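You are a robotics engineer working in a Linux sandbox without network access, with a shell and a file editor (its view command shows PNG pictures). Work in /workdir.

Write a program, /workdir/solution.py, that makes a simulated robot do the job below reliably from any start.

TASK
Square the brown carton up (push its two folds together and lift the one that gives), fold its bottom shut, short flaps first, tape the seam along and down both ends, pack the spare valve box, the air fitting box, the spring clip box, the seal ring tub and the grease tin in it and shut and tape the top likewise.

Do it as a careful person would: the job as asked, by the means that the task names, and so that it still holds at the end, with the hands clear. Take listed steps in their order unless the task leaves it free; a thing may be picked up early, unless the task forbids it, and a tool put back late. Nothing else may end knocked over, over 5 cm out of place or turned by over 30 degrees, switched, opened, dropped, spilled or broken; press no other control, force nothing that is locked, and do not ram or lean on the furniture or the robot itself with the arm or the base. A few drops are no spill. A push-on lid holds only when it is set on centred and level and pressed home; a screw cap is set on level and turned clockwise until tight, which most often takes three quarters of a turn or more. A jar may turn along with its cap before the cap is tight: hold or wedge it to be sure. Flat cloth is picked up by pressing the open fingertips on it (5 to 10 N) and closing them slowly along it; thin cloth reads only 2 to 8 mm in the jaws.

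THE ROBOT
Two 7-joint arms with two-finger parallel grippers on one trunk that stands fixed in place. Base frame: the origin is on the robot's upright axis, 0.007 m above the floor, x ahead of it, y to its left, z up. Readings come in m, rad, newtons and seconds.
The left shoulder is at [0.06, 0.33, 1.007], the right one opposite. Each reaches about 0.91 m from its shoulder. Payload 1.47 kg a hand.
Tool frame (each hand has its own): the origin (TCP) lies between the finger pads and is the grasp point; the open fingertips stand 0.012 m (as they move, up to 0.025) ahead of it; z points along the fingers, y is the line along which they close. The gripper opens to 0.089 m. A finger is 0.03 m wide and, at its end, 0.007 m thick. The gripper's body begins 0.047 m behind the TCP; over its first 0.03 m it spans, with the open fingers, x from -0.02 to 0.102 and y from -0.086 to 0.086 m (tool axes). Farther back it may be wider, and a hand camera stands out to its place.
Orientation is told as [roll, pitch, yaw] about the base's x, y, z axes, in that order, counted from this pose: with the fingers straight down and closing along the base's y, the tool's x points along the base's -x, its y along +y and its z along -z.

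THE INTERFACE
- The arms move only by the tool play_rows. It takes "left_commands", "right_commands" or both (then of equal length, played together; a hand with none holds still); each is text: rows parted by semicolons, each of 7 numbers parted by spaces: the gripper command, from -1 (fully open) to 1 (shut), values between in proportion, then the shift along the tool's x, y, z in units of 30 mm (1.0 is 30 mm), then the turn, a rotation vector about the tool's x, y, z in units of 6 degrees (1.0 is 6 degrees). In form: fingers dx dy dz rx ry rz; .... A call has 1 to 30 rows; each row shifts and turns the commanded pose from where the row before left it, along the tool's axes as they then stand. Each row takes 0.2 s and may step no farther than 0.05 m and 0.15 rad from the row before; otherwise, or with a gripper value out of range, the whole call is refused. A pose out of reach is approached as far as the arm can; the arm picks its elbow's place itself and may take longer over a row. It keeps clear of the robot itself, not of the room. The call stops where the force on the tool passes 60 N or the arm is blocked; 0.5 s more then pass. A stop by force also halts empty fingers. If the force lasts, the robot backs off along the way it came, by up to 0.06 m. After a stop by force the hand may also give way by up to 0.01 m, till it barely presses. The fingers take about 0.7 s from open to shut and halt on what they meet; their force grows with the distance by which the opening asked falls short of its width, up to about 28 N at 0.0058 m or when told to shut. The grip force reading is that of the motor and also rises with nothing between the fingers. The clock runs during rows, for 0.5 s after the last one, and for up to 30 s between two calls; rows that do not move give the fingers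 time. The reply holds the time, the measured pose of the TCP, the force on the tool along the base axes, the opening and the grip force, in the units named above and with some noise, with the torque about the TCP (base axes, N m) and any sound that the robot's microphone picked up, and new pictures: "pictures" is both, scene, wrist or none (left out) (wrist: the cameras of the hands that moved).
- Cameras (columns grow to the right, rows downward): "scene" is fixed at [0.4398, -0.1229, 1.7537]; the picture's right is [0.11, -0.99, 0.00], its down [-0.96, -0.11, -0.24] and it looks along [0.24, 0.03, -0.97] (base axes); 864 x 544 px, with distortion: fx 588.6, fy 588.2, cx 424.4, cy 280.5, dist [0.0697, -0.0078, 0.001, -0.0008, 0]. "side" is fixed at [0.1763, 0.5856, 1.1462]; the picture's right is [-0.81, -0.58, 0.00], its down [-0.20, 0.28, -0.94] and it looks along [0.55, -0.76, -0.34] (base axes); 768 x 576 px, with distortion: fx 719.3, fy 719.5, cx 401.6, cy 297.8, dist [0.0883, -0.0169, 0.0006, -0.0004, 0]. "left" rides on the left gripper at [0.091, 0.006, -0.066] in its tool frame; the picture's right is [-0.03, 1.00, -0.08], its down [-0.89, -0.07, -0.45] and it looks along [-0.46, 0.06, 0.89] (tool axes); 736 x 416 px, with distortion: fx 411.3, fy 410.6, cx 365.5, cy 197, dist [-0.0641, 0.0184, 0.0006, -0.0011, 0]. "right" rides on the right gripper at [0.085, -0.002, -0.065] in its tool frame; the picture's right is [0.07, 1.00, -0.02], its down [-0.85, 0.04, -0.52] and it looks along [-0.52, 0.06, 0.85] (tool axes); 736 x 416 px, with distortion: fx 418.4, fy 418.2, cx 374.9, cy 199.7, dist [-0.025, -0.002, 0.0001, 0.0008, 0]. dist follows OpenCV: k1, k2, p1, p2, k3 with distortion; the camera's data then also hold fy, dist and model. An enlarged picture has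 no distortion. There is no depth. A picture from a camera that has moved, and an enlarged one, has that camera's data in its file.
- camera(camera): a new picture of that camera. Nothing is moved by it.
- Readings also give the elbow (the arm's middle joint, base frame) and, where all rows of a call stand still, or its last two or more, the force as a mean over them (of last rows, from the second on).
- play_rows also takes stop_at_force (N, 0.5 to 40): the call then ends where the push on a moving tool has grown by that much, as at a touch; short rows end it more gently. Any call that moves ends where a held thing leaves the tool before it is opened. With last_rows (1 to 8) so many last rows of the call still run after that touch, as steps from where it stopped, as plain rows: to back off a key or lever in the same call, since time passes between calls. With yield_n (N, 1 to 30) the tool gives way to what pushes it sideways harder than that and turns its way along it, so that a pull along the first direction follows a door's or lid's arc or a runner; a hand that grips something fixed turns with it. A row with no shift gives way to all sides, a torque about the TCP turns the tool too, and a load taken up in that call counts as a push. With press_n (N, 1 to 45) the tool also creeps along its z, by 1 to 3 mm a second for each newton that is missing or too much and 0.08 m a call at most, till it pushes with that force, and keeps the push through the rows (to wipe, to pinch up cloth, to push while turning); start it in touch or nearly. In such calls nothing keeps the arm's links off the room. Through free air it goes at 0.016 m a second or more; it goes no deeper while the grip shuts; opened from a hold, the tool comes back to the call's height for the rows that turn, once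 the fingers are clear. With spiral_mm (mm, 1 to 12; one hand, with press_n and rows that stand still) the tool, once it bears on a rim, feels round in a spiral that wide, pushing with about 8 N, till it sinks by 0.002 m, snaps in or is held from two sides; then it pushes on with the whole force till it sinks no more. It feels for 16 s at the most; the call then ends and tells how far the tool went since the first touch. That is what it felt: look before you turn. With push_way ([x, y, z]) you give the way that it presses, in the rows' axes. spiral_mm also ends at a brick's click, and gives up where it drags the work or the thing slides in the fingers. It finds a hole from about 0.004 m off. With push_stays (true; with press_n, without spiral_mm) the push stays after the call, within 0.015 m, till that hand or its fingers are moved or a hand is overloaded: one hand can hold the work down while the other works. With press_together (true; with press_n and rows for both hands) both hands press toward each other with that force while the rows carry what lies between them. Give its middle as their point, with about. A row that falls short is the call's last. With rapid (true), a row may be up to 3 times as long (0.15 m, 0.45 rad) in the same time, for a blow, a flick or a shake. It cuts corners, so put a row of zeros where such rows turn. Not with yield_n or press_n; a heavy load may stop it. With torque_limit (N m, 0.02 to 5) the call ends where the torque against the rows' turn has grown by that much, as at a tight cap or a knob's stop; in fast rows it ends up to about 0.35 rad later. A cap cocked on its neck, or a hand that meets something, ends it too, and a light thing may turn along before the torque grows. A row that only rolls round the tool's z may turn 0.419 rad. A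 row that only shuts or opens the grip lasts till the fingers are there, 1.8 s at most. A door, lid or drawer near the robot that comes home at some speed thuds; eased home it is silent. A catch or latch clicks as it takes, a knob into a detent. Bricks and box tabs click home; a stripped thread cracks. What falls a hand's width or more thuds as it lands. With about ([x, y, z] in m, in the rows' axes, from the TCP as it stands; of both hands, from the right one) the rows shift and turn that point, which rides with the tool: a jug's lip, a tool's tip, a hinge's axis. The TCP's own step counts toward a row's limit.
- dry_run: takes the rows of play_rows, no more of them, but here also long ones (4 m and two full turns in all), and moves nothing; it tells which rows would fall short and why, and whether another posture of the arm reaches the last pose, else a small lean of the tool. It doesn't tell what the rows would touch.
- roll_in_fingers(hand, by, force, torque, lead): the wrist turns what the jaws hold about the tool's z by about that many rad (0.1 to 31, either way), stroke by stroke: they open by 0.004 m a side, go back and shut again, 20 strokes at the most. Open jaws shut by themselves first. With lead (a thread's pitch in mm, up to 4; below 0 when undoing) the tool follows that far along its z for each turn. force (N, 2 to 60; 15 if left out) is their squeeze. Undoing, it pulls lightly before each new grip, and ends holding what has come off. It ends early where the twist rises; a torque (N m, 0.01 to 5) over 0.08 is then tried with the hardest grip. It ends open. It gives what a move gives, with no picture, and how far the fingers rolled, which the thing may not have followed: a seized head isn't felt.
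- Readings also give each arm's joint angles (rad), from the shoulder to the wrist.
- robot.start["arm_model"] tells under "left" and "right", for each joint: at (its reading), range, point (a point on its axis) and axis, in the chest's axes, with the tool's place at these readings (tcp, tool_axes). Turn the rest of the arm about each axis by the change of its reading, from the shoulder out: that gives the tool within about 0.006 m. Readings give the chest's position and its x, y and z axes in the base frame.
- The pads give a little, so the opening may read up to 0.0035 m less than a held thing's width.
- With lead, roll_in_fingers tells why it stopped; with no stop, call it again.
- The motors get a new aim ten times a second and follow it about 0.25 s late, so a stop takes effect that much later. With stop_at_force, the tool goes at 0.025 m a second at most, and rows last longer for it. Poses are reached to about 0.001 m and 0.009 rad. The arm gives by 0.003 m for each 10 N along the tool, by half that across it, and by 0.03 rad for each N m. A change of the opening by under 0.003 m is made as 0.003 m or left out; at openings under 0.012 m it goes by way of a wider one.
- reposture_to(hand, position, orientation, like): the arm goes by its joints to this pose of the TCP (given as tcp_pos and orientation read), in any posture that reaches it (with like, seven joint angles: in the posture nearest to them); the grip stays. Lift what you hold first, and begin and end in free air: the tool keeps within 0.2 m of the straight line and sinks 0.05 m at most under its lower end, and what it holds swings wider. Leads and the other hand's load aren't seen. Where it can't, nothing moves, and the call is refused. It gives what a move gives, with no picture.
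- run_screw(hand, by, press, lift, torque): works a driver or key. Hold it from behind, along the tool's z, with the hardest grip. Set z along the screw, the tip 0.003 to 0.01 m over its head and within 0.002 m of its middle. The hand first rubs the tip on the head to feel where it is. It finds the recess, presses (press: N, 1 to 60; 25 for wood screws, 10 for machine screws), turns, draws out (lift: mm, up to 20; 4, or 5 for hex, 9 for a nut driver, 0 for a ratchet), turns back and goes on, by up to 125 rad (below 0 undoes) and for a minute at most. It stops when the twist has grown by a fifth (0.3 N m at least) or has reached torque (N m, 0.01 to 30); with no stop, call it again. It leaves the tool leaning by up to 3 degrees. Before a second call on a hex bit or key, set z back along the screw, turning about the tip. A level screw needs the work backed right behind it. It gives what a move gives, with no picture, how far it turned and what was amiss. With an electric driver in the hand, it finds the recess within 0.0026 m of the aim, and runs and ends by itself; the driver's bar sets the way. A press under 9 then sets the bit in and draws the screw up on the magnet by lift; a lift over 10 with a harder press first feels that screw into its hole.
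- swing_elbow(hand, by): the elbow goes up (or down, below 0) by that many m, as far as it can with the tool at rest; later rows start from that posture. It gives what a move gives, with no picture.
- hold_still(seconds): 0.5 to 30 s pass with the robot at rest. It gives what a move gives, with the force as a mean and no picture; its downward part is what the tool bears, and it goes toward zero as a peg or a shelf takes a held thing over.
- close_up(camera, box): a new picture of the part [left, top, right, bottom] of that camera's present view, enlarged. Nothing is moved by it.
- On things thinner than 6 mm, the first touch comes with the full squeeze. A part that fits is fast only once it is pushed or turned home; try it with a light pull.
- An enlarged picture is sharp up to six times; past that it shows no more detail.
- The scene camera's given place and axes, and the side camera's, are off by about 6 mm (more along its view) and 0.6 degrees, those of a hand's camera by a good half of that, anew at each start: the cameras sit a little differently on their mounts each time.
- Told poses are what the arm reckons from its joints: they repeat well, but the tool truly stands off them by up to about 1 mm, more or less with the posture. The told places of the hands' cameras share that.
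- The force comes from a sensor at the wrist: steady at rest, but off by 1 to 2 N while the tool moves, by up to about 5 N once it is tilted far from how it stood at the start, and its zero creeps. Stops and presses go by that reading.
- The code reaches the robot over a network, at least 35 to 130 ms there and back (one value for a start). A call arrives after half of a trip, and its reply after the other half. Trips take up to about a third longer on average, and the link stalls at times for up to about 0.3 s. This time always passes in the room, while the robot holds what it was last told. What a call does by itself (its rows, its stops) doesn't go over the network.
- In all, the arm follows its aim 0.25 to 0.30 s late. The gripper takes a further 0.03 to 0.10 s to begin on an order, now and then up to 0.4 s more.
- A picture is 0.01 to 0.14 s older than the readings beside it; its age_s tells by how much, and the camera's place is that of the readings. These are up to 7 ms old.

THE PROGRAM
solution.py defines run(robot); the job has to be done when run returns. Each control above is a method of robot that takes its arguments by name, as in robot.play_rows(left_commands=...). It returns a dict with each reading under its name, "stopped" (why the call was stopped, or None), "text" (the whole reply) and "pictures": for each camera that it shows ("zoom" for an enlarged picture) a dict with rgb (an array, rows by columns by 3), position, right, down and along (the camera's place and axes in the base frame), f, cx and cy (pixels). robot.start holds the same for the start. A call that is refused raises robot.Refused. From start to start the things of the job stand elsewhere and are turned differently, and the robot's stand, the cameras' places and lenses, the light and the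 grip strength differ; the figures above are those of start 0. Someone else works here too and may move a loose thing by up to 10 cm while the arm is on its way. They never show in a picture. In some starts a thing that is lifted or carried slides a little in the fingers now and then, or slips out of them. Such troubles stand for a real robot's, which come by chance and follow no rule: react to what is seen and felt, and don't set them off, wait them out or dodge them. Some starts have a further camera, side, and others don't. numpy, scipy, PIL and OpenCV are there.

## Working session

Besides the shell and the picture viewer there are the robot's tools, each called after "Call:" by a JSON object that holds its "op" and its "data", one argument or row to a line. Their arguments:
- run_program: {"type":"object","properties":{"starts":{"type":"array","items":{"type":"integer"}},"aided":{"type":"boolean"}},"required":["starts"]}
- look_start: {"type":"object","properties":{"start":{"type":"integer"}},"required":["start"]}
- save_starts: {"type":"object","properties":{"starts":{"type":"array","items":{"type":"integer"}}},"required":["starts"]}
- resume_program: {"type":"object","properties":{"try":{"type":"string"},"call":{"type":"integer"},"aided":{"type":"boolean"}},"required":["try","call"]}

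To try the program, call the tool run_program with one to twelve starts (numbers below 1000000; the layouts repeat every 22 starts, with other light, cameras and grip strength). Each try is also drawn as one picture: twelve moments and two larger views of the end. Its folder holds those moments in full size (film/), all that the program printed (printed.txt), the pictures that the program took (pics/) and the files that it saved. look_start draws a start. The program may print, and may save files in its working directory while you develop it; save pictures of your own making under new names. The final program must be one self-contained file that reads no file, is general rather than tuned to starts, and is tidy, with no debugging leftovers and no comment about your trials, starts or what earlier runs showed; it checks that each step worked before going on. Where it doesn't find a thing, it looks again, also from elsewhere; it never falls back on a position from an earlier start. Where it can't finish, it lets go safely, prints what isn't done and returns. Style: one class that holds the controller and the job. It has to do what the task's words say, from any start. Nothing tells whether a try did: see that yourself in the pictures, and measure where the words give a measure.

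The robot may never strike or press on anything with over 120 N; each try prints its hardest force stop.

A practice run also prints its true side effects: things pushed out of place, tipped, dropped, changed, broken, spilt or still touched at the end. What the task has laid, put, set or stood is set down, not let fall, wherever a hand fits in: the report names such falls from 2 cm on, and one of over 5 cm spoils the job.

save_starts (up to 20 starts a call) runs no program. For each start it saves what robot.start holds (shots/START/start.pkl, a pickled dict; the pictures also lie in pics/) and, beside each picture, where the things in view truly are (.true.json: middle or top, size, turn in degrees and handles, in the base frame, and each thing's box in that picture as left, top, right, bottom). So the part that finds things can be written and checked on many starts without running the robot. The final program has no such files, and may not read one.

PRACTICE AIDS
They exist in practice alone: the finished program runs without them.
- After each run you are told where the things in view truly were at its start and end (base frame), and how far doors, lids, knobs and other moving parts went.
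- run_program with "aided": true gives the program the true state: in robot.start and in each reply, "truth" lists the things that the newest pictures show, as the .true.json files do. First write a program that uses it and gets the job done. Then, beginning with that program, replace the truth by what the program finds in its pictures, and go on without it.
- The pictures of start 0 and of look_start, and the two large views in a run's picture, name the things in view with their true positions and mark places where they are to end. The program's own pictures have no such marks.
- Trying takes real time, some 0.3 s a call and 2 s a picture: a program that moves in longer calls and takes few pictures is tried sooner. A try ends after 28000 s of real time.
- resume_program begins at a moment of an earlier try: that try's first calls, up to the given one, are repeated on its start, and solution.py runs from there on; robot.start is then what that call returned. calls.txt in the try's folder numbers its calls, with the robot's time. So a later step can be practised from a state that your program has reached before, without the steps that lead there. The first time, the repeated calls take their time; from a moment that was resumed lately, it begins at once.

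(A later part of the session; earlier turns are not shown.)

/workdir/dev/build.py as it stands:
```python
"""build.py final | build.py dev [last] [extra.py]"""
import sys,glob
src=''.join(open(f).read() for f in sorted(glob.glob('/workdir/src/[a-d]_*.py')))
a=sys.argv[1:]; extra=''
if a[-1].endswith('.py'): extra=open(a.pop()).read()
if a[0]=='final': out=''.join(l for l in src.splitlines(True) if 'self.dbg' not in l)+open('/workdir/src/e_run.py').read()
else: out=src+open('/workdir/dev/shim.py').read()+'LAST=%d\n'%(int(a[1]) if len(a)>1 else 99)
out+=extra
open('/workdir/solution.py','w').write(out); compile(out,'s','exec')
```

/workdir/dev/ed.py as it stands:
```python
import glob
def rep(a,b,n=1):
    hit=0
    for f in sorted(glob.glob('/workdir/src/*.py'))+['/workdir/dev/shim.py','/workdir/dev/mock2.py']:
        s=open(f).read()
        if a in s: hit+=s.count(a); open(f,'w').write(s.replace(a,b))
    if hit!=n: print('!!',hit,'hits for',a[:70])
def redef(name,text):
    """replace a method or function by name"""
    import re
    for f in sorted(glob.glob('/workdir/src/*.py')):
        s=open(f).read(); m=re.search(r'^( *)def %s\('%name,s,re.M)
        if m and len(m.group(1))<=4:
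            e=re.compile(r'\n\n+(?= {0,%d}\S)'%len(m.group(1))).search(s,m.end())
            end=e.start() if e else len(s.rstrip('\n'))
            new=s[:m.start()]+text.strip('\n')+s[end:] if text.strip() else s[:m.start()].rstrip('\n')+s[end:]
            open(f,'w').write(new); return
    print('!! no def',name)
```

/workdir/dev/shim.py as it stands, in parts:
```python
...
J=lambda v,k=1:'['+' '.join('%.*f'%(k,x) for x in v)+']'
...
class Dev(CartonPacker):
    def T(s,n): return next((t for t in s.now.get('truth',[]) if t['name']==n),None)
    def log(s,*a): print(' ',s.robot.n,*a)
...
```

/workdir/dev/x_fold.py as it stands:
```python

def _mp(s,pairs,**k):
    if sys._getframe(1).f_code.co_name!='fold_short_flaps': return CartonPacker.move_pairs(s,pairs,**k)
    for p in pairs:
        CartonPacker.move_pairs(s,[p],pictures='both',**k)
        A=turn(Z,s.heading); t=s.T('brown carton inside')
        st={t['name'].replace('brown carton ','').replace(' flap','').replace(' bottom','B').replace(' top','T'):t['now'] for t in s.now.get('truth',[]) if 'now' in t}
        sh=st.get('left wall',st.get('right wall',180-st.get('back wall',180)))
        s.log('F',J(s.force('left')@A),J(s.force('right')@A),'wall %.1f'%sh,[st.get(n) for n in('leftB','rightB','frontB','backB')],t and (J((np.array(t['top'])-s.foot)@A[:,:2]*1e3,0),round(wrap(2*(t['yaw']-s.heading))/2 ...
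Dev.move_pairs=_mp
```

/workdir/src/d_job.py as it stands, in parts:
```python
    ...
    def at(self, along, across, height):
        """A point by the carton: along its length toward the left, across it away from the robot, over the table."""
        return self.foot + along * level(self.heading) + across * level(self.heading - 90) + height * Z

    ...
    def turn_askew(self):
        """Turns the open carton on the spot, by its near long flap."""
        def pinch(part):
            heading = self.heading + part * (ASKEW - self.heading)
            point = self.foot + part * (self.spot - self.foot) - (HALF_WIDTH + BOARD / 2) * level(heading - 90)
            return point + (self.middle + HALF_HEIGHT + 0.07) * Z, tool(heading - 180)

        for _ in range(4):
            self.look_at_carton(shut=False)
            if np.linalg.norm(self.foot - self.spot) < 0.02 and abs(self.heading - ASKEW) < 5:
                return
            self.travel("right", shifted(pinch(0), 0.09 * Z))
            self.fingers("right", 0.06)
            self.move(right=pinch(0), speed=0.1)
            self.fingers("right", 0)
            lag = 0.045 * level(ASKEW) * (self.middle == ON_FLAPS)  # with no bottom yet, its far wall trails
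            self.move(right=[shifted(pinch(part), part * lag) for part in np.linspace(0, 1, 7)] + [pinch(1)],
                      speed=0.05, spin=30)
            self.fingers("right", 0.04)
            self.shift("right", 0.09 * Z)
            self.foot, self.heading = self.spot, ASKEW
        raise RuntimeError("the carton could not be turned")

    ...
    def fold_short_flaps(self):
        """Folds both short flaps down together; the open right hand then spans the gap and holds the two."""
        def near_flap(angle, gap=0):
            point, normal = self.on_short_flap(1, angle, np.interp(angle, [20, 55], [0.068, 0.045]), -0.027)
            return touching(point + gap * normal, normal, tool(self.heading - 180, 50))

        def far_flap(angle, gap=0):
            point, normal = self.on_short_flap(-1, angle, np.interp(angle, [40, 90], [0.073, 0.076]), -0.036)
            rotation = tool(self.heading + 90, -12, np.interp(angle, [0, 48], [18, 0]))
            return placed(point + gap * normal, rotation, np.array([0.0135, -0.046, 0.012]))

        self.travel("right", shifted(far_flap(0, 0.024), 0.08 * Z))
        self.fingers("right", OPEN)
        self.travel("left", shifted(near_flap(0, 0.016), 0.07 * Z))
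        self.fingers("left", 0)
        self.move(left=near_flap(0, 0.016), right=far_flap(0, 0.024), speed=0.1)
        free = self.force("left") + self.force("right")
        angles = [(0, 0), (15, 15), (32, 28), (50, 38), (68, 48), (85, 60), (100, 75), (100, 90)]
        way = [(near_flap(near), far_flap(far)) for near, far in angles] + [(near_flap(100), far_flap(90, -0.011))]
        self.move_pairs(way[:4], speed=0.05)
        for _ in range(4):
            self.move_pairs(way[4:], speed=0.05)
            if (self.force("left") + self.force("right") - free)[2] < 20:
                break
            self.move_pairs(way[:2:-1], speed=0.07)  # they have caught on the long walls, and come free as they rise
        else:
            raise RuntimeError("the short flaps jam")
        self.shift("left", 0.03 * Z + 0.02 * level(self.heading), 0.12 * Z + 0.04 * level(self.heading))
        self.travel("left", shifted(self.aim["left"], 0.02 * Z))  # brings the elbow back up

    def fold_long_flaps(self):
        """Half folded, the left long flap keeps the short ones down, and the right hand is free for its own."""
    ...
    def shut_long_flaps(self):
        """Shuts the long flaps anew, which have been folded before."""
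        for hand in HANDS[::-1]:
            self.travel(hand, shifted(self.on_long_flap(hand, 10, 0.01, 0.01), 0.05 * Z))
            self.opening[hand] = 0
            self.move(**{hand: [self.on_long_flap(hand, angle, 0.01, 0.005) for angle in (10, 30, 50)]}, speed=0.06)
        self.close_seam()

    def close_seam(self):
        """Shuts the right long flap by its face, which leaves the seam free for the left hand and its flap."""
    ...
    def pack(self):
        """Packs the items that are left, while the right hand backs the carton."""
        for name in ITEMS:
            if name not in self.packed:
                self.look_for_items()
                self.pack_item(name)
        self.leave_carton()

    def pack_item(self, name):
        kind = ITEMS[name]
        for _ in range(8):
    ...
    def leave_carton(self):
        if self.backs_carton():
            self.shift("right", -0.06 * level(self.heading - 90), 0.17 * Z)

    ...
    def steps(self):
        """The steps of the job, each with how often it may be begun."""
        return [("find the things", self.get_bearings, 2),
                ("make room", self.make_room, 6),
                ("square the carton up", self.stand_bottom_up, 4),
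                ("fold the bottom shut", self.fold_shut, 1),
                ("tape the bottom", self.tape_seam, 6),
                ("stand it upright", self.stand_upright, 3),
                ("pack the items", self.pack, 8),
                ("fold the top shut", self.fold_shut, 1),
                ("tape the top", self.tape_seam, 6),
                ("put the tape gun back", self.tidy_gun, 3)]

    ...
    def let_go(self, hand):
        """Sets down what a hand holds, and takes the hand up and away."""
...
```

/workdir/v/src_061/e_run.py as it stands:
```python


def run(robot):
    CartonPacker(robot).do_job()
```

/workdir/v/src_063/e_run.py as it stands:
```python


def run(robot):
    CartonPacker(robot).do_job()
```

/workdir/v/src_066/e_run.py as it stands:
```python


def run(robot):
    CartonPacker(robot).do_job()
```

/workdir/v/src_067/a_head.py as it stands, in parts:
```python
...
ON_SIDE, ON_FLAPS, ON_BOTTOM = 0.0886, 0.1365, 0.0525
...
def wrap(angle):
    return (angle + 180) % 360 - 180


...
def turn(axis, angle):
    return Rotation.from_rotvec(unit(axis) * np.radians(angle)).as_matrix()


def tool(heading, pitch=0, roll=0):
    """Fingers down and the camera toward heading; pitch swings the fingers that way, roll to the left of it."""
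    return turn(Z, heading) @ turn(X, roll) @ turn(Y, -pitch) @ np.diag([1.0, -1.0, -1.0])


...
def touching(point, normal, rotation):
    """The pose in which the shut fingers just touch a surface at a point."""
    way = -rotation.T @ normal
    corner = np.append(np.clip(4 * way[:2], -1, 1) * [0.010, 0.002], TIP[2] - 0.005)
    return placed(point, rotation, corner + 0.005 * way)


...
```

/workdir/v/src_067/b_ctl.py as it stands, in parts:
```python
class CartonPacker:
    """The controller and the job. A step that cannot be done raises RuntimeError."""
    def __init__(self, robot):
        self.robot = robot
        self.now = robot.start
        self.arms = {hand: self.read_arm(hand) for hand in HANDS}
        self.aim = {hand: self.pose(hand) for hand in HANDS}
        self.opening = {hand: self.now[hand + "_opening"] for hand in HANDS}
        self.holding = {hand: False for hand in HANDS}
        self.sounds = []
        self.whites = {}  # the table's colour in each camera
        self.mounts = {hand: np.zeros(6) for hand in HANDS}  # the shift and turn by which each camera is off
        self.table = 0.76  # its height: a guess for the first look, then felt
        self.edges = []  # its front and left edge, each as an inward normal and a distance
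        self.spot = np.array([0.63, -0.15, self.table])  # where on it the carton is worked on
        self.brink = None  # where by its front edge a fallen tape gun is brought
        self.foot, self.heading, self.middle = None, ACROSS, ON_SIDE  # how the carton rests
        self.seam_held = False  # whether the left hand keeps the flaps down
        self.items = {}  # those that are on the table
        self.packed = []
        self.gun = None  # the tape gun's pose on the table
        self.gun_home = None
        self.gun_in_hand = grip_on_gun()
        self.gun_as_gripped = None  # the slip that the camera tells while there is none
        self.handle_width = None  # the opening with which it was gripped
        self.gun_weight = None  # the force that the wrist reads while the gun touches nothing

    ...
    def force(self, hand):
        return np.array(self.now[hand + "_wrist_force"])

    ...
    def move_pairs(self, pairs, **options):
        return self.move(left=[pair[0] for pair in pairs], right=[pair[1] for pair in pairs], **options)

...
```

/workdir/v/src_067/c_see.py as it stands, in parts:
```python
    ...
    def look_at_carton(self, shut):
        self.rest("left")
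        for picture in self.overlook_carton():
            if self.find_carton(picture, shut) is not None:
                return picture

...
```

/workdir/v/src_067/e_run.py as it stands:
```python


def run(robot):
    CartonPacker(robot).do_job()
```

```bash
cd /workdir && python3 - <<'E'
import sys; sys.path.insert(0,'/workdir/dev')
from ed import *
rep('''        free = self.force("left") + self.force("right")
''','''        free = self.force("left") + self.force("right")
        if self.middle == ON_FLAPS:  # its creases pull it a little out of square, so the hands lead it back
            self.foot = self.at(-0.005, 0, 0)
''')
E
cat >> dev/x_fold.py <<'E'
_fl=CartonPacker.fold_long_flaps
def _fl2(s):
    s.nf=getattr(s,'nf',0)+1
    if s.nf==1: raise RuntimeError('forced')
    _fl(s)
Dev.fold_long_flaps=_fl2
_cs=CartonPacker.close_seam
def _cs2(s):
    _cs(s)
    s.seam_held=False
    s.let_go('right'); s.let_go('left')
    for shut in (False,True):
        try: s.look_at_carton(shut)
        except RuntimeError: pass
Dev.close_seam=_cs2
E
sed -i 's/self.fold_shut, 1)/self.fold_shut, 3)/' src/d_job.py; python3 dev/build.py dev 3 dev/x_fold.py
```

```text
(no output)
```

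Call:
{"op": "run_program", "data": {
  "starts": [206,196,201],
  "aided": true
}}

```text
start 206: the program ran to its end; ended at 466 s after 264 calls; force stops 1, the hardest at 67 N; side effects: none; picture: runs/071_start206/film.png
truly, at the start (base frame, m): brown carton middle [0.677, -0.167, 0.768], turned -82.0 degrees; spare valve box middle [0.66, 0.074, 0.787], turned -39.0 degrees; brown carton inside top [0.633, -0.174, 0.855], turned -82.0 degrees; air fitting box middle [0.767, 0.262, 0.785], turned 75.0 degrees; spring clip box middle [0.629, 0.217, 0.783], turned 43.0 degrees; seal ring tub middle [0.82, 0.101, 0.786], turned 9.0 degrees; grease tin middle [0.565, -0.004, 0.783], turned -80.0 degrees; brown carton left bottom flap middle [0.583, -0.146, 0.775], turned to 0.0 degrees (shut 90.0, open 0.0); brown carton front bottom flap middle [0.585, -0.181, 0.768], turned to 0.0 degrees (shut 90.0, open 0.0); brown carton back bottom flap middle [0.609, -0.349, 0.778], turned to 0.0 degrees (shut 90.0, open 0.0)
truly, at the end (base frame, m): brown carton middle [0.603, -0.167, 0.903], turned -28.0 degrees; spare valve box middle [0.73, 0.395, 0.787], turned 5.0 degrees; brown carton inside top [0.644, -0.09, 0.948], turned -28.0 degrees; air fitting box middle [0.728, 0.261, 0.785], turned 84.0 degrees; spring clip box middle [0.629, 0.217, 0.783], turned 43.0 degrees; seal ring tub middle [0.82, 0.101, 0.786], turned 9.0 degrees; grease tin middle [0.669, 0.319, 0.783], turned -18.0 degrees; brown carton back bottom flap middle [0.684, -0.014, 0.997], turned to 0.9 degrees (shut 90.0, open 0.0); brown carton front bottom flap middle [0.604, -0.166, 0.997], turned to 1.1 degrees (shut 90.0, open 0.0); brown carton left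 bottom flap middle [0.568, -0.05, 0.974], turned to 56.3 degrees (shut 90.0, open 0.0)
truly, parts that move: brown carton left bottom flap turns from 90 (shut) to 0 (open) degrees: 0 at the start, 0 to 103.4 on the way, 56.3 at the end; brown carton front bottom flap turns from 90 (shut) to 0 (open) degrees: 0 at the start, -3.2 to 4.4 on the way, 1.1 at the end; brown carton back bottom flap turns from 90 (shut) to 0 (open) degrees: 0 at the start, -2.5 to 1.6 on the way, 0.9 at the end; brown carton right bottom flap turns from 90 (shut) to 0 (open) degrees: -0 at the start, -0.1 to 103.6 on the way, 61.7 at the end; brown carton right wall turns from 90 (shut) to 0 (open) degrees: 2 at the start, 2 to 135 on the way, 89.8 at the end; brown carton back wall turns from 90 (shut) to 0 (open) degrees: 178 at the start, 45 to 178 on the way, 90.2 at the end; brown carton right top flap turns from 90 (shut) to 0 (open) degrees: -0 at the start, -0 to 1.4 on the way, 1.4 at the end; brown carton back top flap turns from 90 (shut) to 0 (open) degrees: 0 at the start, 0 to 4.9 on the way, 4.9 at the end

start 196: the program ran to its end; ended at 460 s after 275 calls; force stops 0; side effects: none; picture: runs/071_start196/film.png
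truly, at the start (base frame, m): brown carton middle [0.661, -0.097, 0.752], turned -77.0 degrees; spare valve box middle [0.495, 0.186, 0.768], turned 83.0 degrees; brown carton inside top [0.618, -0.107, 0.839], turned -77.0 degrees; air fitting box middle [0.606, 0.253, 0.766], turned 95.0 degrees; spring clip box middle [0.829, 0.031, 0.764], turned -156.0 degrees; seal ring tub middle [0.801, 0.139, 0.771], turned 74.0 degrees; grease tin middle [0.59, 0.105, 0.767], turned 146.0 degrees; brown carton left bottom flap middle [0.565, -0.083, 0.759], turned to 0.0 degrees (shut 90.0, open 0.0); brown carton front bottom flap middle [0.57, -0.118, 0.752], turned to -0.0 degrees (shut 90.0, open 0.0); brown carton back bottom flap middle [0.609, -0.283, 0.762], turned to 0.0 degrees (shut 90.0, open 0.0); brown carton left wall middle [0.653, -0.062, 0.759], turned to 2.0 degrees (shut 90.0, open 0.0); brown carton right bottom flap middle [0.621, -0.317, 0.755], turned to -0.0 degrees (shut 90.0, open 0.0); brown carton back wall middle [0.7, -0.262, 0.762], turned to 178.0 degrees (shut 90.0, open 0.0); brown carton right wall middle [0.708, -0.296, 0.755], turned to 2.0 degrees (shut 90.0, open 0.0); brown carton left top flap middle [0.74, -0.042, 0.759], turned to 0.0 degrees (shut 90.0, open 0.0); brown carton front top flap middle [0.752, -0.075, 0.752], turned to -0.0 degrees (shut 90.0, open 0.0)
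truly, at the end (base frame, m): brown carton middle [0.555, -0.189, 0.886], turned -32.0 degrees; spare valve box middle [0.495, 0.186, 0.768], turned 83.0 degrees; brown carton inside top [0.601, -0.115, 0.931], turned -32.0 degrees; air fitting box middle [0.606, 0.253, 0.766], turned 95.0 degrees; spring clip box middle [0.709, 0.15, 0.764], turned -106.0 degrees; seal ring tub middle [0.792, 0.273, 0.771], turned 83.0 degrees; grease tin middle [0.671, 0.318, 0.767], turned 167.0 degrees; brown carton front bottom flap middle [0.554, -0.189, 0.98], turned to -1.0 degrees (shut 90.0, open 0.0); brown carton back bottom flap middle [0.645, -0.04, 0.98], turned to -1.3 degrees (shut 90.0, open 0.0); brown carton left bottom flap middle [0.527, -0.068, 0.957], turned to 55.5 degrees (shut 90.0, open 0.0)
truly, parts that move: brown carton left bottom flap turns from 90 (shut) to 0 (open) degrees: 0 at the start, 0 to 97.4 on the way, 55.5 at the end; brown carton front bottom flap turns from 90 (shut) to 0 (open) degrees: -0 at the start, -7.2 to 1.2 on the way, -1 at the end; brown carton back bottom flap turns from 90 (shut) to 0 (open) degrees: 0 at the start, -4.6 to 7.7 on the way, -1.3 at the end; brown carton left wall turns from 90 (shut) to 0 (open) degrees: 2 at the start, 2 to 109.7 on the way, 91 at the end; brown carton right bottom flap turns from 90 (shut) to 0 (open) degrees: -0 at the start, -0 to 101.2 on the way, 60.1 at the end; brown carton back wall turns from 90 (shut) to 0 (open) degrees: 178 at the start, 45.4 to 178 on the way, 89 at the end; brown carton right wall turns from 90 (shut) to 0 (open) degrees: 2 at the start, 2 to 134.6 on the way, 91 at the end; brown carton left top flap turns from 90 (shut) to 0 (open) degrees: 0 at the start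, 0 to 0 on the way, -0 at the end

start 201: the program ran to its end; ended at 552 s after 305 calls; force stops 0; side effects: none; picture: runs/071_start201/film.png
truly, at the start (base frame, m): brown carton middle [0.604, -0.178, 0.767], turned -80.0 degrees; spare valve box middle [0.744, 0.094, 0.784], turned 97.0 degrees; brown carton inside top [0.56, -0.186, 0.854], turned -80.0 degrees; air fitting box middle [0.654, 0.263, 0.782], turned 143.0 degrees; spring clip box middle [0.85, 0.013, 0.78], turned -87.0 degrees; seal ring tub middle [0.711, -0.014, 0.786], turned -29.0 degrees; grease tin middle [0.6, 0.112, 0.781], turned 72.0 degrees; brown carton front bottom flap middle [0.511, -0.195, 0.767], turned to 0.0 degrees (shut 90.0, open 0.0); brown carton left bottom flap middle [0.509, -0.16, 0.774], turned to 0.0 degrees (shut 90.0, open 0.0); brown carton back bottom flap middle [0.542, -0.362, 0.777], turned to 0.0 degrees (shut 90.0, open 0.0); brown carton right bottom flap middle [0.552, -0.396, 0.77], turned to -0.0 degrees (shut 90.0, open 0.0); brown carton left wall middle [0.597, -0.144, 0.774], turned to 2.0 degrees (shut 90.0, open 0.0); brown carton back wall middle [0.634, -0.346, 0.777], turned to 178.0 degrees (shut 90.0, open 0.0); brown carton left top flap middle [0.686, -0.128, 0.774], turned to 0.0 degrees (shut 90.0, open 0.0); brown carton front top flap middle [0.696, -0.162, 0.767], turned to 0.0 degrees (shut 90.0, open 0.0); brown carton back top flap middle [0.726, -0.329, 0.777], turned to 0.0 degrees (shut 90.0, open 0.0)
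truly, at the end (base frame, m): brown carton middle [0.608, -0.201, 0.902], turned -30.0 degrees; spare valve box middle [0.686, 0.179, 0.784], turned 163.0 degrees; brown carton inside top [0.652, -0.126, 0.946], turned -30.0 degrees; air fitting box middle [0.654, 0.263, 0.782], turned 143.0 degrees; spring clip box middle [0.788, 0.365, 0.78], turned 3.0 degrees; seal ring tub middle [0.777, 0.275, 0.786], turned -6.0 degrees; grease tin middle [0.671, 0.365, 0.781], turned 98.0 degrees; brown carton front bottom flap middle [0.625, -0.172, 0.979], turned to 52.2 degrees (shut 90.0, open 0.0)
truly, parts that move: brown carton front bottom flap turns from 90 (shut) to 0 (open) degrees: 0 at the start, -1.5 to 90.3 on the way, 52.2 at the end; brown carton left bottom flap turns from 90 (shut) to 0 (open) degrees: 0 at the start, 0 to 108.8 on the way, 88.1 at the end; brown carton back bottom flap turns from 90 (shut) to 0 (open) degrees: 0 at the start, -0.2 to 90.3 on the way, 51.6 at the end; brown carton right bottom flap turns from 90 (shut) to 0 (open) degrees: -0 at the start, -0 to 99.8 on the way, 88.1 at the end; brown carton left wall turns from 90 (shut) to 0 (open) degrees: 2 at the start, 2 to 135 on the way, 89 at the end; brown carton back wall turns from 90 (shut) to 0 (open) degrees: 178 at the start, 45 to 178 on the way, 91 at the end; brown carton left top flap turns from 90 (shut) to 0 (open) degrees: 0 at the start, -0.7 to 0 on the way, -0.7 at the end; brown carton front top flap turns from 90 (shut) to 0 (open) degrees: 0 at the start, -0.6 to 9.4 on the way, 1.1 at the end
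```

```bash
cd /workdir && for d in runs/071*; do echo == $d; sed -n '/^STEP 3/,$p' $d/log.txt | sed 's/np.float64//' | cut -c1-160 | head -32; done
```

```text
== runs/071_start196
STEP 3 fold_shut call 159 t 297
  160 carton -6.2 moved [0.0 -0.0] -0.0 share 0.89 err [8.2 -3.4] -0.5
  166 F [1.6 -0.1 1.8] [-0.7 0.8 0.3] wall 86.2 [4.0, 2.0, 0.7, 0.2] ('[7 2]', (0.5))
  167 F [5.5 -0.3 2.4] [-4.4 0.6 -0.5] wall 88.9 [14.1, 16.3, 0.7, 0.2] ('[-1 2]', (0.5))
  168 F [5.9 0.0 2.9] [-5.2 0.7 -0.6] wall 87.1 [33.6, 25.3, 0.7, 0.2] ('[5 3]', (-0.5))
  169 F [8.4 0.1 5.1] [-4.9 1.0 0.7] wall 86.6 [50.0, 35.3, -0.7, 0.2] ('[3 3]', (-0.5))
  170 F [10.7 -0.4 8.5] [-3.8 1.8 1.9] wall 86.7 [64.6, 45.0, -2.0, -0.2] ('[3 3]', (-0.5))
  171 F [18.8 -1.4 19.4] [-4.9 1.0 2.2] wall 86.7 [72.7, 56.2, -3.7, -1.0] ('[3 4]', (-0.5))
  172 F [22.5 -2.3 30.0] [-4.6 2.1 5.6] wall 86.7 [76.5, 68.2, -5.2, -2.6] ('[4 5]', (-0.5))
  173 F [21.3 -3.5 28.3] [-3.3 4.3 19.6] wall 86.7 [77.7, 73.8, -5.8, -4.0] ('[3 3]', (-0.5))
  174 F [20.3 -4.3 27.1] [-0.8 5.1 29.4] wall 86.8 [79.0, 75.4, -6.6, -4.5] ('[3 2]', (-0.5))
  175 F [20.0 -4.2 26.6] [-1.5 4.7 28.3] wall 86.8 [79.6, 75.8, -7.0, -4.6] ('[3 2]', (-0.5))
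  176 F [20.2 -2.8 26.7] [-5.1 2.4 14.7] wall 86.8 [80.1, 76.2, -7.2, -4.6] ('[3 3]', (-0.5))
  177 F [17.3 -1.6 25.2] [-0.0 0.4 1.3] wall 87.2 [80.8, 74.4, -4.3, -1.9] ('[2 5]', (-0.5))
  178 F [6.7 0.0 9.2] [-0.3 0.7 1.7] wall 87.5 [81.1, 59.6, -2.5, -1.5] ('[1 4]', (-0.5))
  179 F [1.0 -0.6 4.9] [-0.9 0.7 0.6] wall 87.5 [68.9, 47.9, -1.4, -1.5] ('[1 3]', (-0.5))
  180 F [1.4 -0.4 3.2] [-0.3 0.7 0.1] wall 87.4 [52.0, 42.3, -1.4, -1.5] ('[1 3]', (-0.5))
  181 F [3.5 0.1 4.6] [-0.3 1.1 1.2] wall 87.4 [68.9, 47.9, -1.4, -1.5] ('[2 4]', (-0.5))
  182 F [12.5 -1.3 15.9] [-1.7 1.1 1.0] wall 87.4 [76.7, 59.7, -1.6, -1.5] ('[1 4]', (-0.5))
  183 F [17.3 -1.3 27.0] [-2.8 0.1 2.1] wall 87.4 [80.2, 73.6, -2.3, -1.5] ('[1 5]', (-0.5))
  184 F [18.5 -1.8 27.4] [-3.6 2.4 14.3] wall 87.4 [81.0, 78.5, -2.4, -1.9] ('[1 4]', (-0.5))
  185 F [16.4 -3.1 25.6] [-0.7 4.1 26.1] wall 87.5 [82.2, 79.7, -2.4, -1.9] ('[1 3]', (-0.5))
  186 F [16.4 -3.1 25.1] [-1.0 3.7 25.1] wall 87.5 [82.8, 80.2, -2.4, -1.9] ('[1 3]', (-0.5))
  187 F [16.4 -1.7 25.1] [-4.4 1.9 11.5] wall 87.5 [83.2, 80.6, -2.4, -1.9] ('[1 4]', (-0.5))
  188 F [15.2 -1.5 24.4] [-0.5 1.2 2.3] wall 87.6 [83.6, 74.0, -2.4, -1.5] ('[1 5]', (-0.5))
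  189 F [5.6 0.0 8.7] [-0.4 0.8 1.3] wall 87.6 [83.9, 59.5, -1.9, -1.5] ('[1 5]', (-0.5))
  190 F [2.4 -0.4 4.7] [-0.4 0.6 0.8] wall 87.2 [69.6, 48.4, -1.4, -1.5] ('[1 4]', (-0.5))
  191 F [1.4 -0.1 2.4] [-0.5 0.4 -0.3] wall 87.2 [51.5, 45.8, -1.4, -1.5] ('[1 4]', (-0.5))
  192 F [2.4 -0.2 4.7] [-0.3 1.0 0.5] wall 87.1 [68.9, 48.5, -1.4, -1.5] ('[1 4]', (-0.5))
  193 F [13.1 -1.4 17.2] [-1.5 1.2 1.1] wall 87.1 [74.8, 60.2, -2.7, -1.5] ('[1 5]', (-0.5))
  194 F [20.2 -1.7 29.7] [-3.6 1.7 4.3] wall 87.1 [78.1, 71.1, -3.7, -1.9] ('[0 6]', (-0.5))
  195 F [19.5 -2.9 28.4] [-3.0 3.2 17.8] wall 87.1 [79.1, 76.4, -4.0, -3.0] ('[1 5]', (-0.5))
== runs/071_start201
STEP 3 fold_shut call 215 t 400
  216 carton -7.1 moved [-0.1 -0.0] 0.0 share 0.90 err [8.7 -7.4] 0.5
  222 F [0.8 -0.2 0.0] [-1.1 -0.1 0.2] wall 83.1 [3.6, 3.9, -0.3, 0.1] ('[9 -3]', (-0.5))
  223 F [3.9 -0.6 0.1] [-4.0 0.0 -0.4] wall 89.5 [15.1, 16.1, -0.3, 0.1] ('[-1 -3]', (-0.5))
  224 F [4.2 -0.6 0.7] [-4.0 -0.1 -0.2] wall 86.7 [33.0, 27.7, -0.3, 0.1] ('[2 -2]', (-0.5))
  225 F [4.9 -0.5 4.8] [-4.2 0.3 -0.2] wall 86.7 [43.4, 40.2, -0.3, 0.1] ('[-4 -2]', (-1.5))
  226 F [5.1 -0.2 6.1] [-4.4 0.7 0.6] wall 86.9 [61.4, 49.4, -1.1, -0.1] ('[-4 -1]', (-2.5))
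  227 F [3.2 -0.0 5.3] [-3.2 0.5 1.2] wall 87.5 [80.4, 60.7, -1.5, -0.2] ('[-6 -2]', (-2.5))
  228 F [2.8 -0.6 6.0] [-3.0 0.4 1.9] wall 87.7 [96.8, 74.3, -1.5, -0.2] ('[-6 -2]', (-2.5))
  229 F [1.1 -0.4 1.4] [-3.3 -0.7 6.6] wall 87.7 [103.0, 85.9, -1.5, -0.2] ('[-6 -2]', (-2.5))
  230 F [1.2 -2.2 0.1] [-0.8 1.8 11.4] wall 87.7 [108.8, 90.7, -1.5, -0.2] ('[-5 -3]', (-2.5))
! 232 forced _fl2:1988<fold_shut:1444
  239 carton -2.9 moved [24.7 -16.4] -1.9 share 0.66 err [24.7 -17.3] 0.5
  245 F [-0.2 -0.6 0.4] [0.1 -0.0 0.2] wall 87.5 [55.2, 53.0, -1.5, -0.2] ('[39 -2]', (-0.5))
  246 F [-0.4 -0.3 0.0] [0.1 -0.3 0.3] wall 87.1 [55.1, 53.3, -1.5, -0.2] ('[49 -2]', (-1.5))
  247 F [-0.2 -0.6 0.6] [0.3 0.2 0.4] wall 87.1 [61.5, 52.5, -1.5, -0.2] ('[47 -2]', (-1.5))
  248 F [-0.3 -0.7 1.2] [0.2 0.1 0.0] wall 87.1 [68.7, 52.5, -1.5, -0.2] ('[36 -4]', (-1.5))
  249 F [0.3 -0.5 1.5] [0.1 0.3 0.0] wall 87.5 [77.5, 52.5, -1.5, -0.2] ('[31 -3]', (-1.5))
  250 F [0.2 -0.7 2.0] [0.3 -0.1 0.1] wall 87.7 [87.2, 52.5, -1.5, -0.2] ('[28 -3]', (-0.5))
  251 F [0.2 -0.2 2.6] [-0.1 -0.5 1.1] wall 87.8 [97.0, 66.9, -1.5, -0.2] ('[26 -3]', (-0.5))
  252 F [1.5 -0.7 0.4] [-0.6 -0.0 6.2] wall 87.8 [97.7, 84.7, -1.5, -0.2] ('[26 -3]', (-0.5))
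  253 F [3.3 -0.4 0.3] [-4.0 -0.3 6.3] wall 87.8 [93.6, 96.4, -1.5, -0.2] ('[26 -2]', (-0.5))
! 262 a long flap jammed close_seam:1505<_cs2:1993<fold_shut:1445
  271 carton -1.1 moved [-26.6 -54.6] 0.8 share 0.70 err [16.4 -11.5] 0.4
  277 F [-0.4 -0.3 0.1] [0.2 0.1 0.3] wall 89.1 [55.2, 59.2, 0.9, 1.3] ('[25 -2]', (-0.4))
  278 F [0.3 -0.9 0.2] [0.2 -0.1 0.3] wall 88.6 [55.2, 59.2, 0.9, 1.3] ('[27 -1]', (-0.4))
  279 F [-0.1 -0.5 0.3] [0.1 -0.2 0.3] wall 88.6 [55.2, 59.2, 0.9, 1.3] ('[27 -1]', (-0.4))
  280 F [-0.0 -0.4 1.0] [0.4 -0.1 0.1] wall 88.4 [63.5, 59.1, 0.9, 1.3] ('[22 -2]', (0.6))
  281 F [-0.0 -0.9 1.9] [0.4 -0.0 0.2] wall 88.3 [73.8, 59.1, 0.9, 1.3] ('[17 -3]', (0.6))
  282 F [0.5 -0.6 2.5] [0.2 0.0 0.3] wall 88.3 [86.8, 59.1, 0.9, 1.3] ('[15 -3]', (0.6))
  283 F [0.2 -0.5 3.2] [1.0 -0.3 1.5] wall 88.0 [97.6, 71.9, 0.9, 1.3] ('[15 -3]', (0.6))
  284 F [0.5 -0.8 1.0] [-0.7 -0.5 3.7] wall 88.2 [99.4, 88.1, 0.9, 1.3] ('[15 -3]', (0.6))
== runs/071_start206
STEP 3 fold_shut call 163 t 313
  164 carton -4.8 moved [0.0 -0.1] 0.1 share 0.89 err [5.1 -2.7] -1.3
  170 F [4.4 -1.3 0.3] [-0.5 0.0 1.1] wall 87.2 [3.0, 3.1, -0.0, 1.4] ('[5 2]', (1.3))
  171 F [7.7 -1.7 1.2] [-3.2 -0.1 0.1] wall 88.1 [15.1, 15.5, -0.0, 1.4] ('[1 3]', (1.3))
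  172 F [6.9 -0.7 2.9] [-4.3 -0.4 0.4] wall 87.2 [31.1, 28.4, -0.0, 1.1] ('[2 2]', (1.3))
  173 F [9.8 -1.5 3.7] [-3.8 -0.8 1.4] wall 87.3 [46.7, 38.0, -0.0, 0.8] ('[1 3]', (1.3))
  174 F [8.3 -1.7 5.6] [-3.0 0.9 2.5] wall 87.3 [65.7, 47.3, -0.6, 0.4] ('[1 3]', (1.3))
  175 F [11.9 -1.5 14.2] [-2.4 -0.1 2.5] wall 87.3 [74.7, 59.5, -1.7, -0.2] ('[1 3]', (1.3))
  176 F [17.0 -1.5 24.6] [-3.0 -0.1 5.1] wall 87.3 [78.3, 71.8, -2.6, -1.3] ('[1 4]', (1.3))
  177 F [15.5 -2.2 22.5] [-2.4 1.4 17.7] wall 87.3 [80.0, 77.4, -3.0, -2.3] ('[1 3]', (1.3))
  178 F [14.1 -3.0 21.4] [0.3 3.2 29.4] wall 87.3 [80.9, 78.8, -3.0, -2.5] ('[1 1]', (1.3))
  179 F [13.8 -2.9 20.7] [0.2 3.0 28.4] wall 87.4 [81.5, 79.3, -3.1, -2.5] ('[1 1]', (1.3))
  180 F [14.0 -1.8 20.6] [-2.9 0.1 15.2] wall 87.4 [82.0, 79.7, -3.2, -2.5] ('[1 3]', (1.3))
  182 F [10.6 -2.9 22.2] [-1.1 0.5 1.9] wall 87.6 [83.1, 76.0, -1.9, -1.4] ('[1 4]', (0.3))
  183 F [2.2 -1.6 5.3] [0.3 -0.7 1.6] wall 87.6 [83.4, 61.8, -1.9, -1.4] ('[1 4]', (0.3))
  184 F [3.6 -1.8 3.1] [0.1 -0.0 0.6] wall 87.6 [68.8, 50.2, -1.4, -1.4] ('[1 4]', (0.3))
  185 F [3.9 -1.5 0.9] [0.4 -0.2 0.1] wall 87.6 [52.5, 44.0, -1.4, -1.4] ('[1 4]', (0.3))
  186 F [4.8 -0.1 3.1] [0.2 -0.3 0.6] wall 87.6 [69.4, 49.4, -1.4, -1.4] ('[1 4]', (0.3))
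  187 F [6.0 -1.3 8.0] [-0.2 0.1 1.0] wall 87.6 [82.5, 61.2, -1.4, -1.4] ('[1 4]', (0.3))
  188 F [12.4 -1.9 21.5] [-0.8 0.6 2.2] wall 87.6 [83.6, 75.1, -1.4, -1.3] ('[0 4]', (0.3))
  189 F [11.9 -2.7 20.8] [-2.7 0.4 11.4] wall 87.6 [84.4, 83.0, -1.4, -1.3] ('[1 4]', (0.3))
  190 F [10.4 -3.4 19.1] [-0.4 2.4 21.6] wall 87.7 [85.7, 84.1, -1.3, -1.3] ('[0 2]', (0.3))
  191 F [10.5 -3.4 18.7] [-0.7 2.1 20.5] wall 87.7 [86.4, 84.8, -1.3, -1.3] ('[0 2]', (0.3))
  192 F [10.8 -2.2 18.6] [-3.0 -0.2 8.1] wall 87.7 [86.7, 85.2, -1.3, -1.3] ('[0 4]', (0.3))
  193 F [10.2 -2.0 18.5] [0.6 -0.9 2.0] wall 87.7 [87.0, 75.7, -1.3, -1.3] ('[0 4]', (0.3))
  194 F [2.8 -0.8 3.4] [0.0 0.0 0.8] wall 87.7 [87.0, 61.6, -1.3, -1.3] ('[1 4]', (0.3))
  195 F [3.7 -1.8 2.6] [0.5 -0.0 0.2] wall 87.7 [70.7, 50.1, -1.3, -1.3] ('[1 4]', (0.3))
  196 F [3.7 -1.6 0.4] [0.5 -0.2 0.2] wall 87.7 [52.1, 48.6, -1.3, -1.3] ('[1 4]', (0.3))
  197 F [3.7 -0.9 3.0] [0.1 -0.2 0.7] wall 87.7 [69.7, 49.9, -1.3, -1.3] ('[1 4]', (0.3))
  198 F [5.1 -1.3 4.5] [0.0 0.1 1.5] wall 87.7 [86.3, 61.3, -1.3, -1.3] ('[1 4]', (0.3))
  199 F [11.2 -2.4 19.5] [-0.7 0.3 1.6] wall 87.7 [86.7, 75.8, -1.3, -1.3] ('[1 4]', (0.3))
  200 F [10.3 -2.3 17.0] [-3.2 -0.1 6.5] wall 87.7 [89.1, 86.4, -1.3, -1.3] ('[1 4]', (0.3))
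```

```bash
cd /workdir && tail -3 runs/071_start201/log.txt | cut -c1-150; grep -h "^!\|carton" runs/071_start196/log.txt runs/071_start206/log.txt | cut -c1-130; python3 - <<'E'
import sys; sys.path.insert(0,'/workdir/dev')
from ed import *
rep('''        if self.middle == ON_FLAPS:  # its creases pull it a little out of square, so the hands lead it back
            self.foot = self.at(-0.005, 0, 0)
''','')
rep('''        self.leave_carton()

    def pack_item''','''        self.leave_carton()
        self.look_at_carton(shut=False)

    def pack_item''')
rep('''        self.look_at_carton(shut=False)
        self.fold_short_flaps()
        self.fold_long_flaps()
        self.close_seam()
''','''        if self.middle in self.folded:
            self.shut_long_flaps()
            return
        self.fold_short_flaps()
        self.fold_long_flaps()
        self.folded.append(self.middle)
        self.close_seam()
''')
rep('''        self.seam_held = False  # whether''','''        self.folded = []  # the rests in which its upper flaps have been folded
        self.seam_held = False  # whether''')
rep('''[0.068, 0.045]), -0.027)
            return touching(point + gap * normal, normal, tool(self.heading - 180, 50))''','''[0.068, 0.045]), -0.047)
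            return touching(point + gap * normal, normal, tool(self.heading - 195, 50))''')
rep('''        """Folds both short flaps down together; the open right hand then spans the gap and holds the two."""
''','''        """Folds both short flaps down together; the open right hand then spans the gap and holds the two.

        The left hand pushes a little nearer to the robot than the right one, which keeps the carton square.
        """
''')
E
cat > dev/x_fold.py <<'E'

def _mp(s,pairs,**k):
    if sys._getframe(1).f_code.co_name!='fold_short_flaps': return CartonPacker.move_pairs(s,pairs,**k)
    W=[]
    for p in pairs:
        CartonPacker.move_pairs(s,[p],pictures='both',**k)
        A=turn(Z,s.heading); t=s.T('brown carton inside')
        st={t['name'].replace('brown carton ','').replace(' flap','').replace(' bottom','B').replace(' top','T'):t['now'] for t in s.now.get('truth',[]) if 'now' in t}
        W.append(st.get('left wall',st.get('right wall',180-st.get('back wall',180))))
    s.log('F',J(s.force('left')@A),J(s.force('right')@A),'wall',J(W),[st.get(n) for n in('leftB','rightB','frontB','backB')],t and (J((np.array(t['top'])-s.foot)@A[:,:2]*1e3,0),round(wrap(2*(t['yaw']-s.heading))/2,1)))
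Dev.move_pairs=_mp
_fl=CartonPacker.fold_long_flaps
def _fl2(s):
    s.nf=getattr(s,'nf',0)+1
    if s.nf==1: raise RuntimeError('forced')
    _fl(s)
Dev.fold_long_flaps=_fl2
_cs=CartonPacker.close_seam
def _cs2(s):
    _cs(s)
    s.nc=getattr(s,'nc',0)+1
    if s.nc==1: s.seam_held=False; raise RuntimeError('forced 2')
    s.log('held',J(s.force('left')))
Dev.close_seam=_cs2
E
python3 dev/build.py dev 3 dev/x_fold.py
```

```text
  285 F [1.1 -0.9 1.6] [-1.1 -0.2 4.0] wall 88.2 [98.2, 98.7, 0.9, 1.3] ('[15 -3]', np.float64(0.6))
  303 carton -1.1 moved [-14.6 12.6] 0.2 share 0.86 err [-1.8 3.5] -0.4
  304 carton -0.9 moved [2.6 -5.6] -0.0 share 0.86 err [0.8 -2.1] -0.4
  149 carton 0.6 moved [0.1 -1.3] -1.3 share 0.87 err [0.2 1.0] -0.3
  159 carton -6.2 moved [2.9 -14.7] -0.5 share 0.88 err [8.1 -3.4] -0.5
  160 carton -6.2 moved [0.0 -0.0] -0.0 share 0.89 err [8.2 -3.4] -0.5
! 213 the short flaps jam fold_short_flaps:1475<fold_shut:1443
  221 carton -3.1 moved [24.3 -19.6] -1.0 share 0.66 err [25.8 -15.5] -0.5
! 237 forced _fl2:1988<fold_shut:1444
  244 carton -2.5 moved [-3.5 2.6] -0.4 share 0.66 err [25.6 -14.5] 0.1
! 270 the flaps are not held shut hold_seam:1519<close_seam:1508<_cs2:1993
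  153 carton -2.9 moved [-1.5 3.3] -0.6 share 0.89 err [-1.5 -2.7] -0.6
  163 carton -4.7 moved [3.1 -4.4] -1.3 share 0.88 err [5.1 -2.5] -1.3
  164 carton -4.8 moved [0.0 -0.1] 0.1 share 0.89 err [5.1 -2.7] -1.3
! 203 forced _fl2:1988<fold_shut:1444
  210 carton -2.4 moved [25.2 -17.8] -0.5 share 0.66 err [26.6 -15.1] -0.8
! 231 a move was stopped: stopped in row 17 (right hand): the force on the tool passed its limit fold_long_flaps:1489<_fl2:1989<fo
  240 carton -0.3 moved [-6.3 0.6] 3.0 share 0.67 err [19.6 -9.1] -0.8
! 258 a long flap did not follow the fingers fold_long_flaps:1485<_fl2:1989<fold_shut:1444
```

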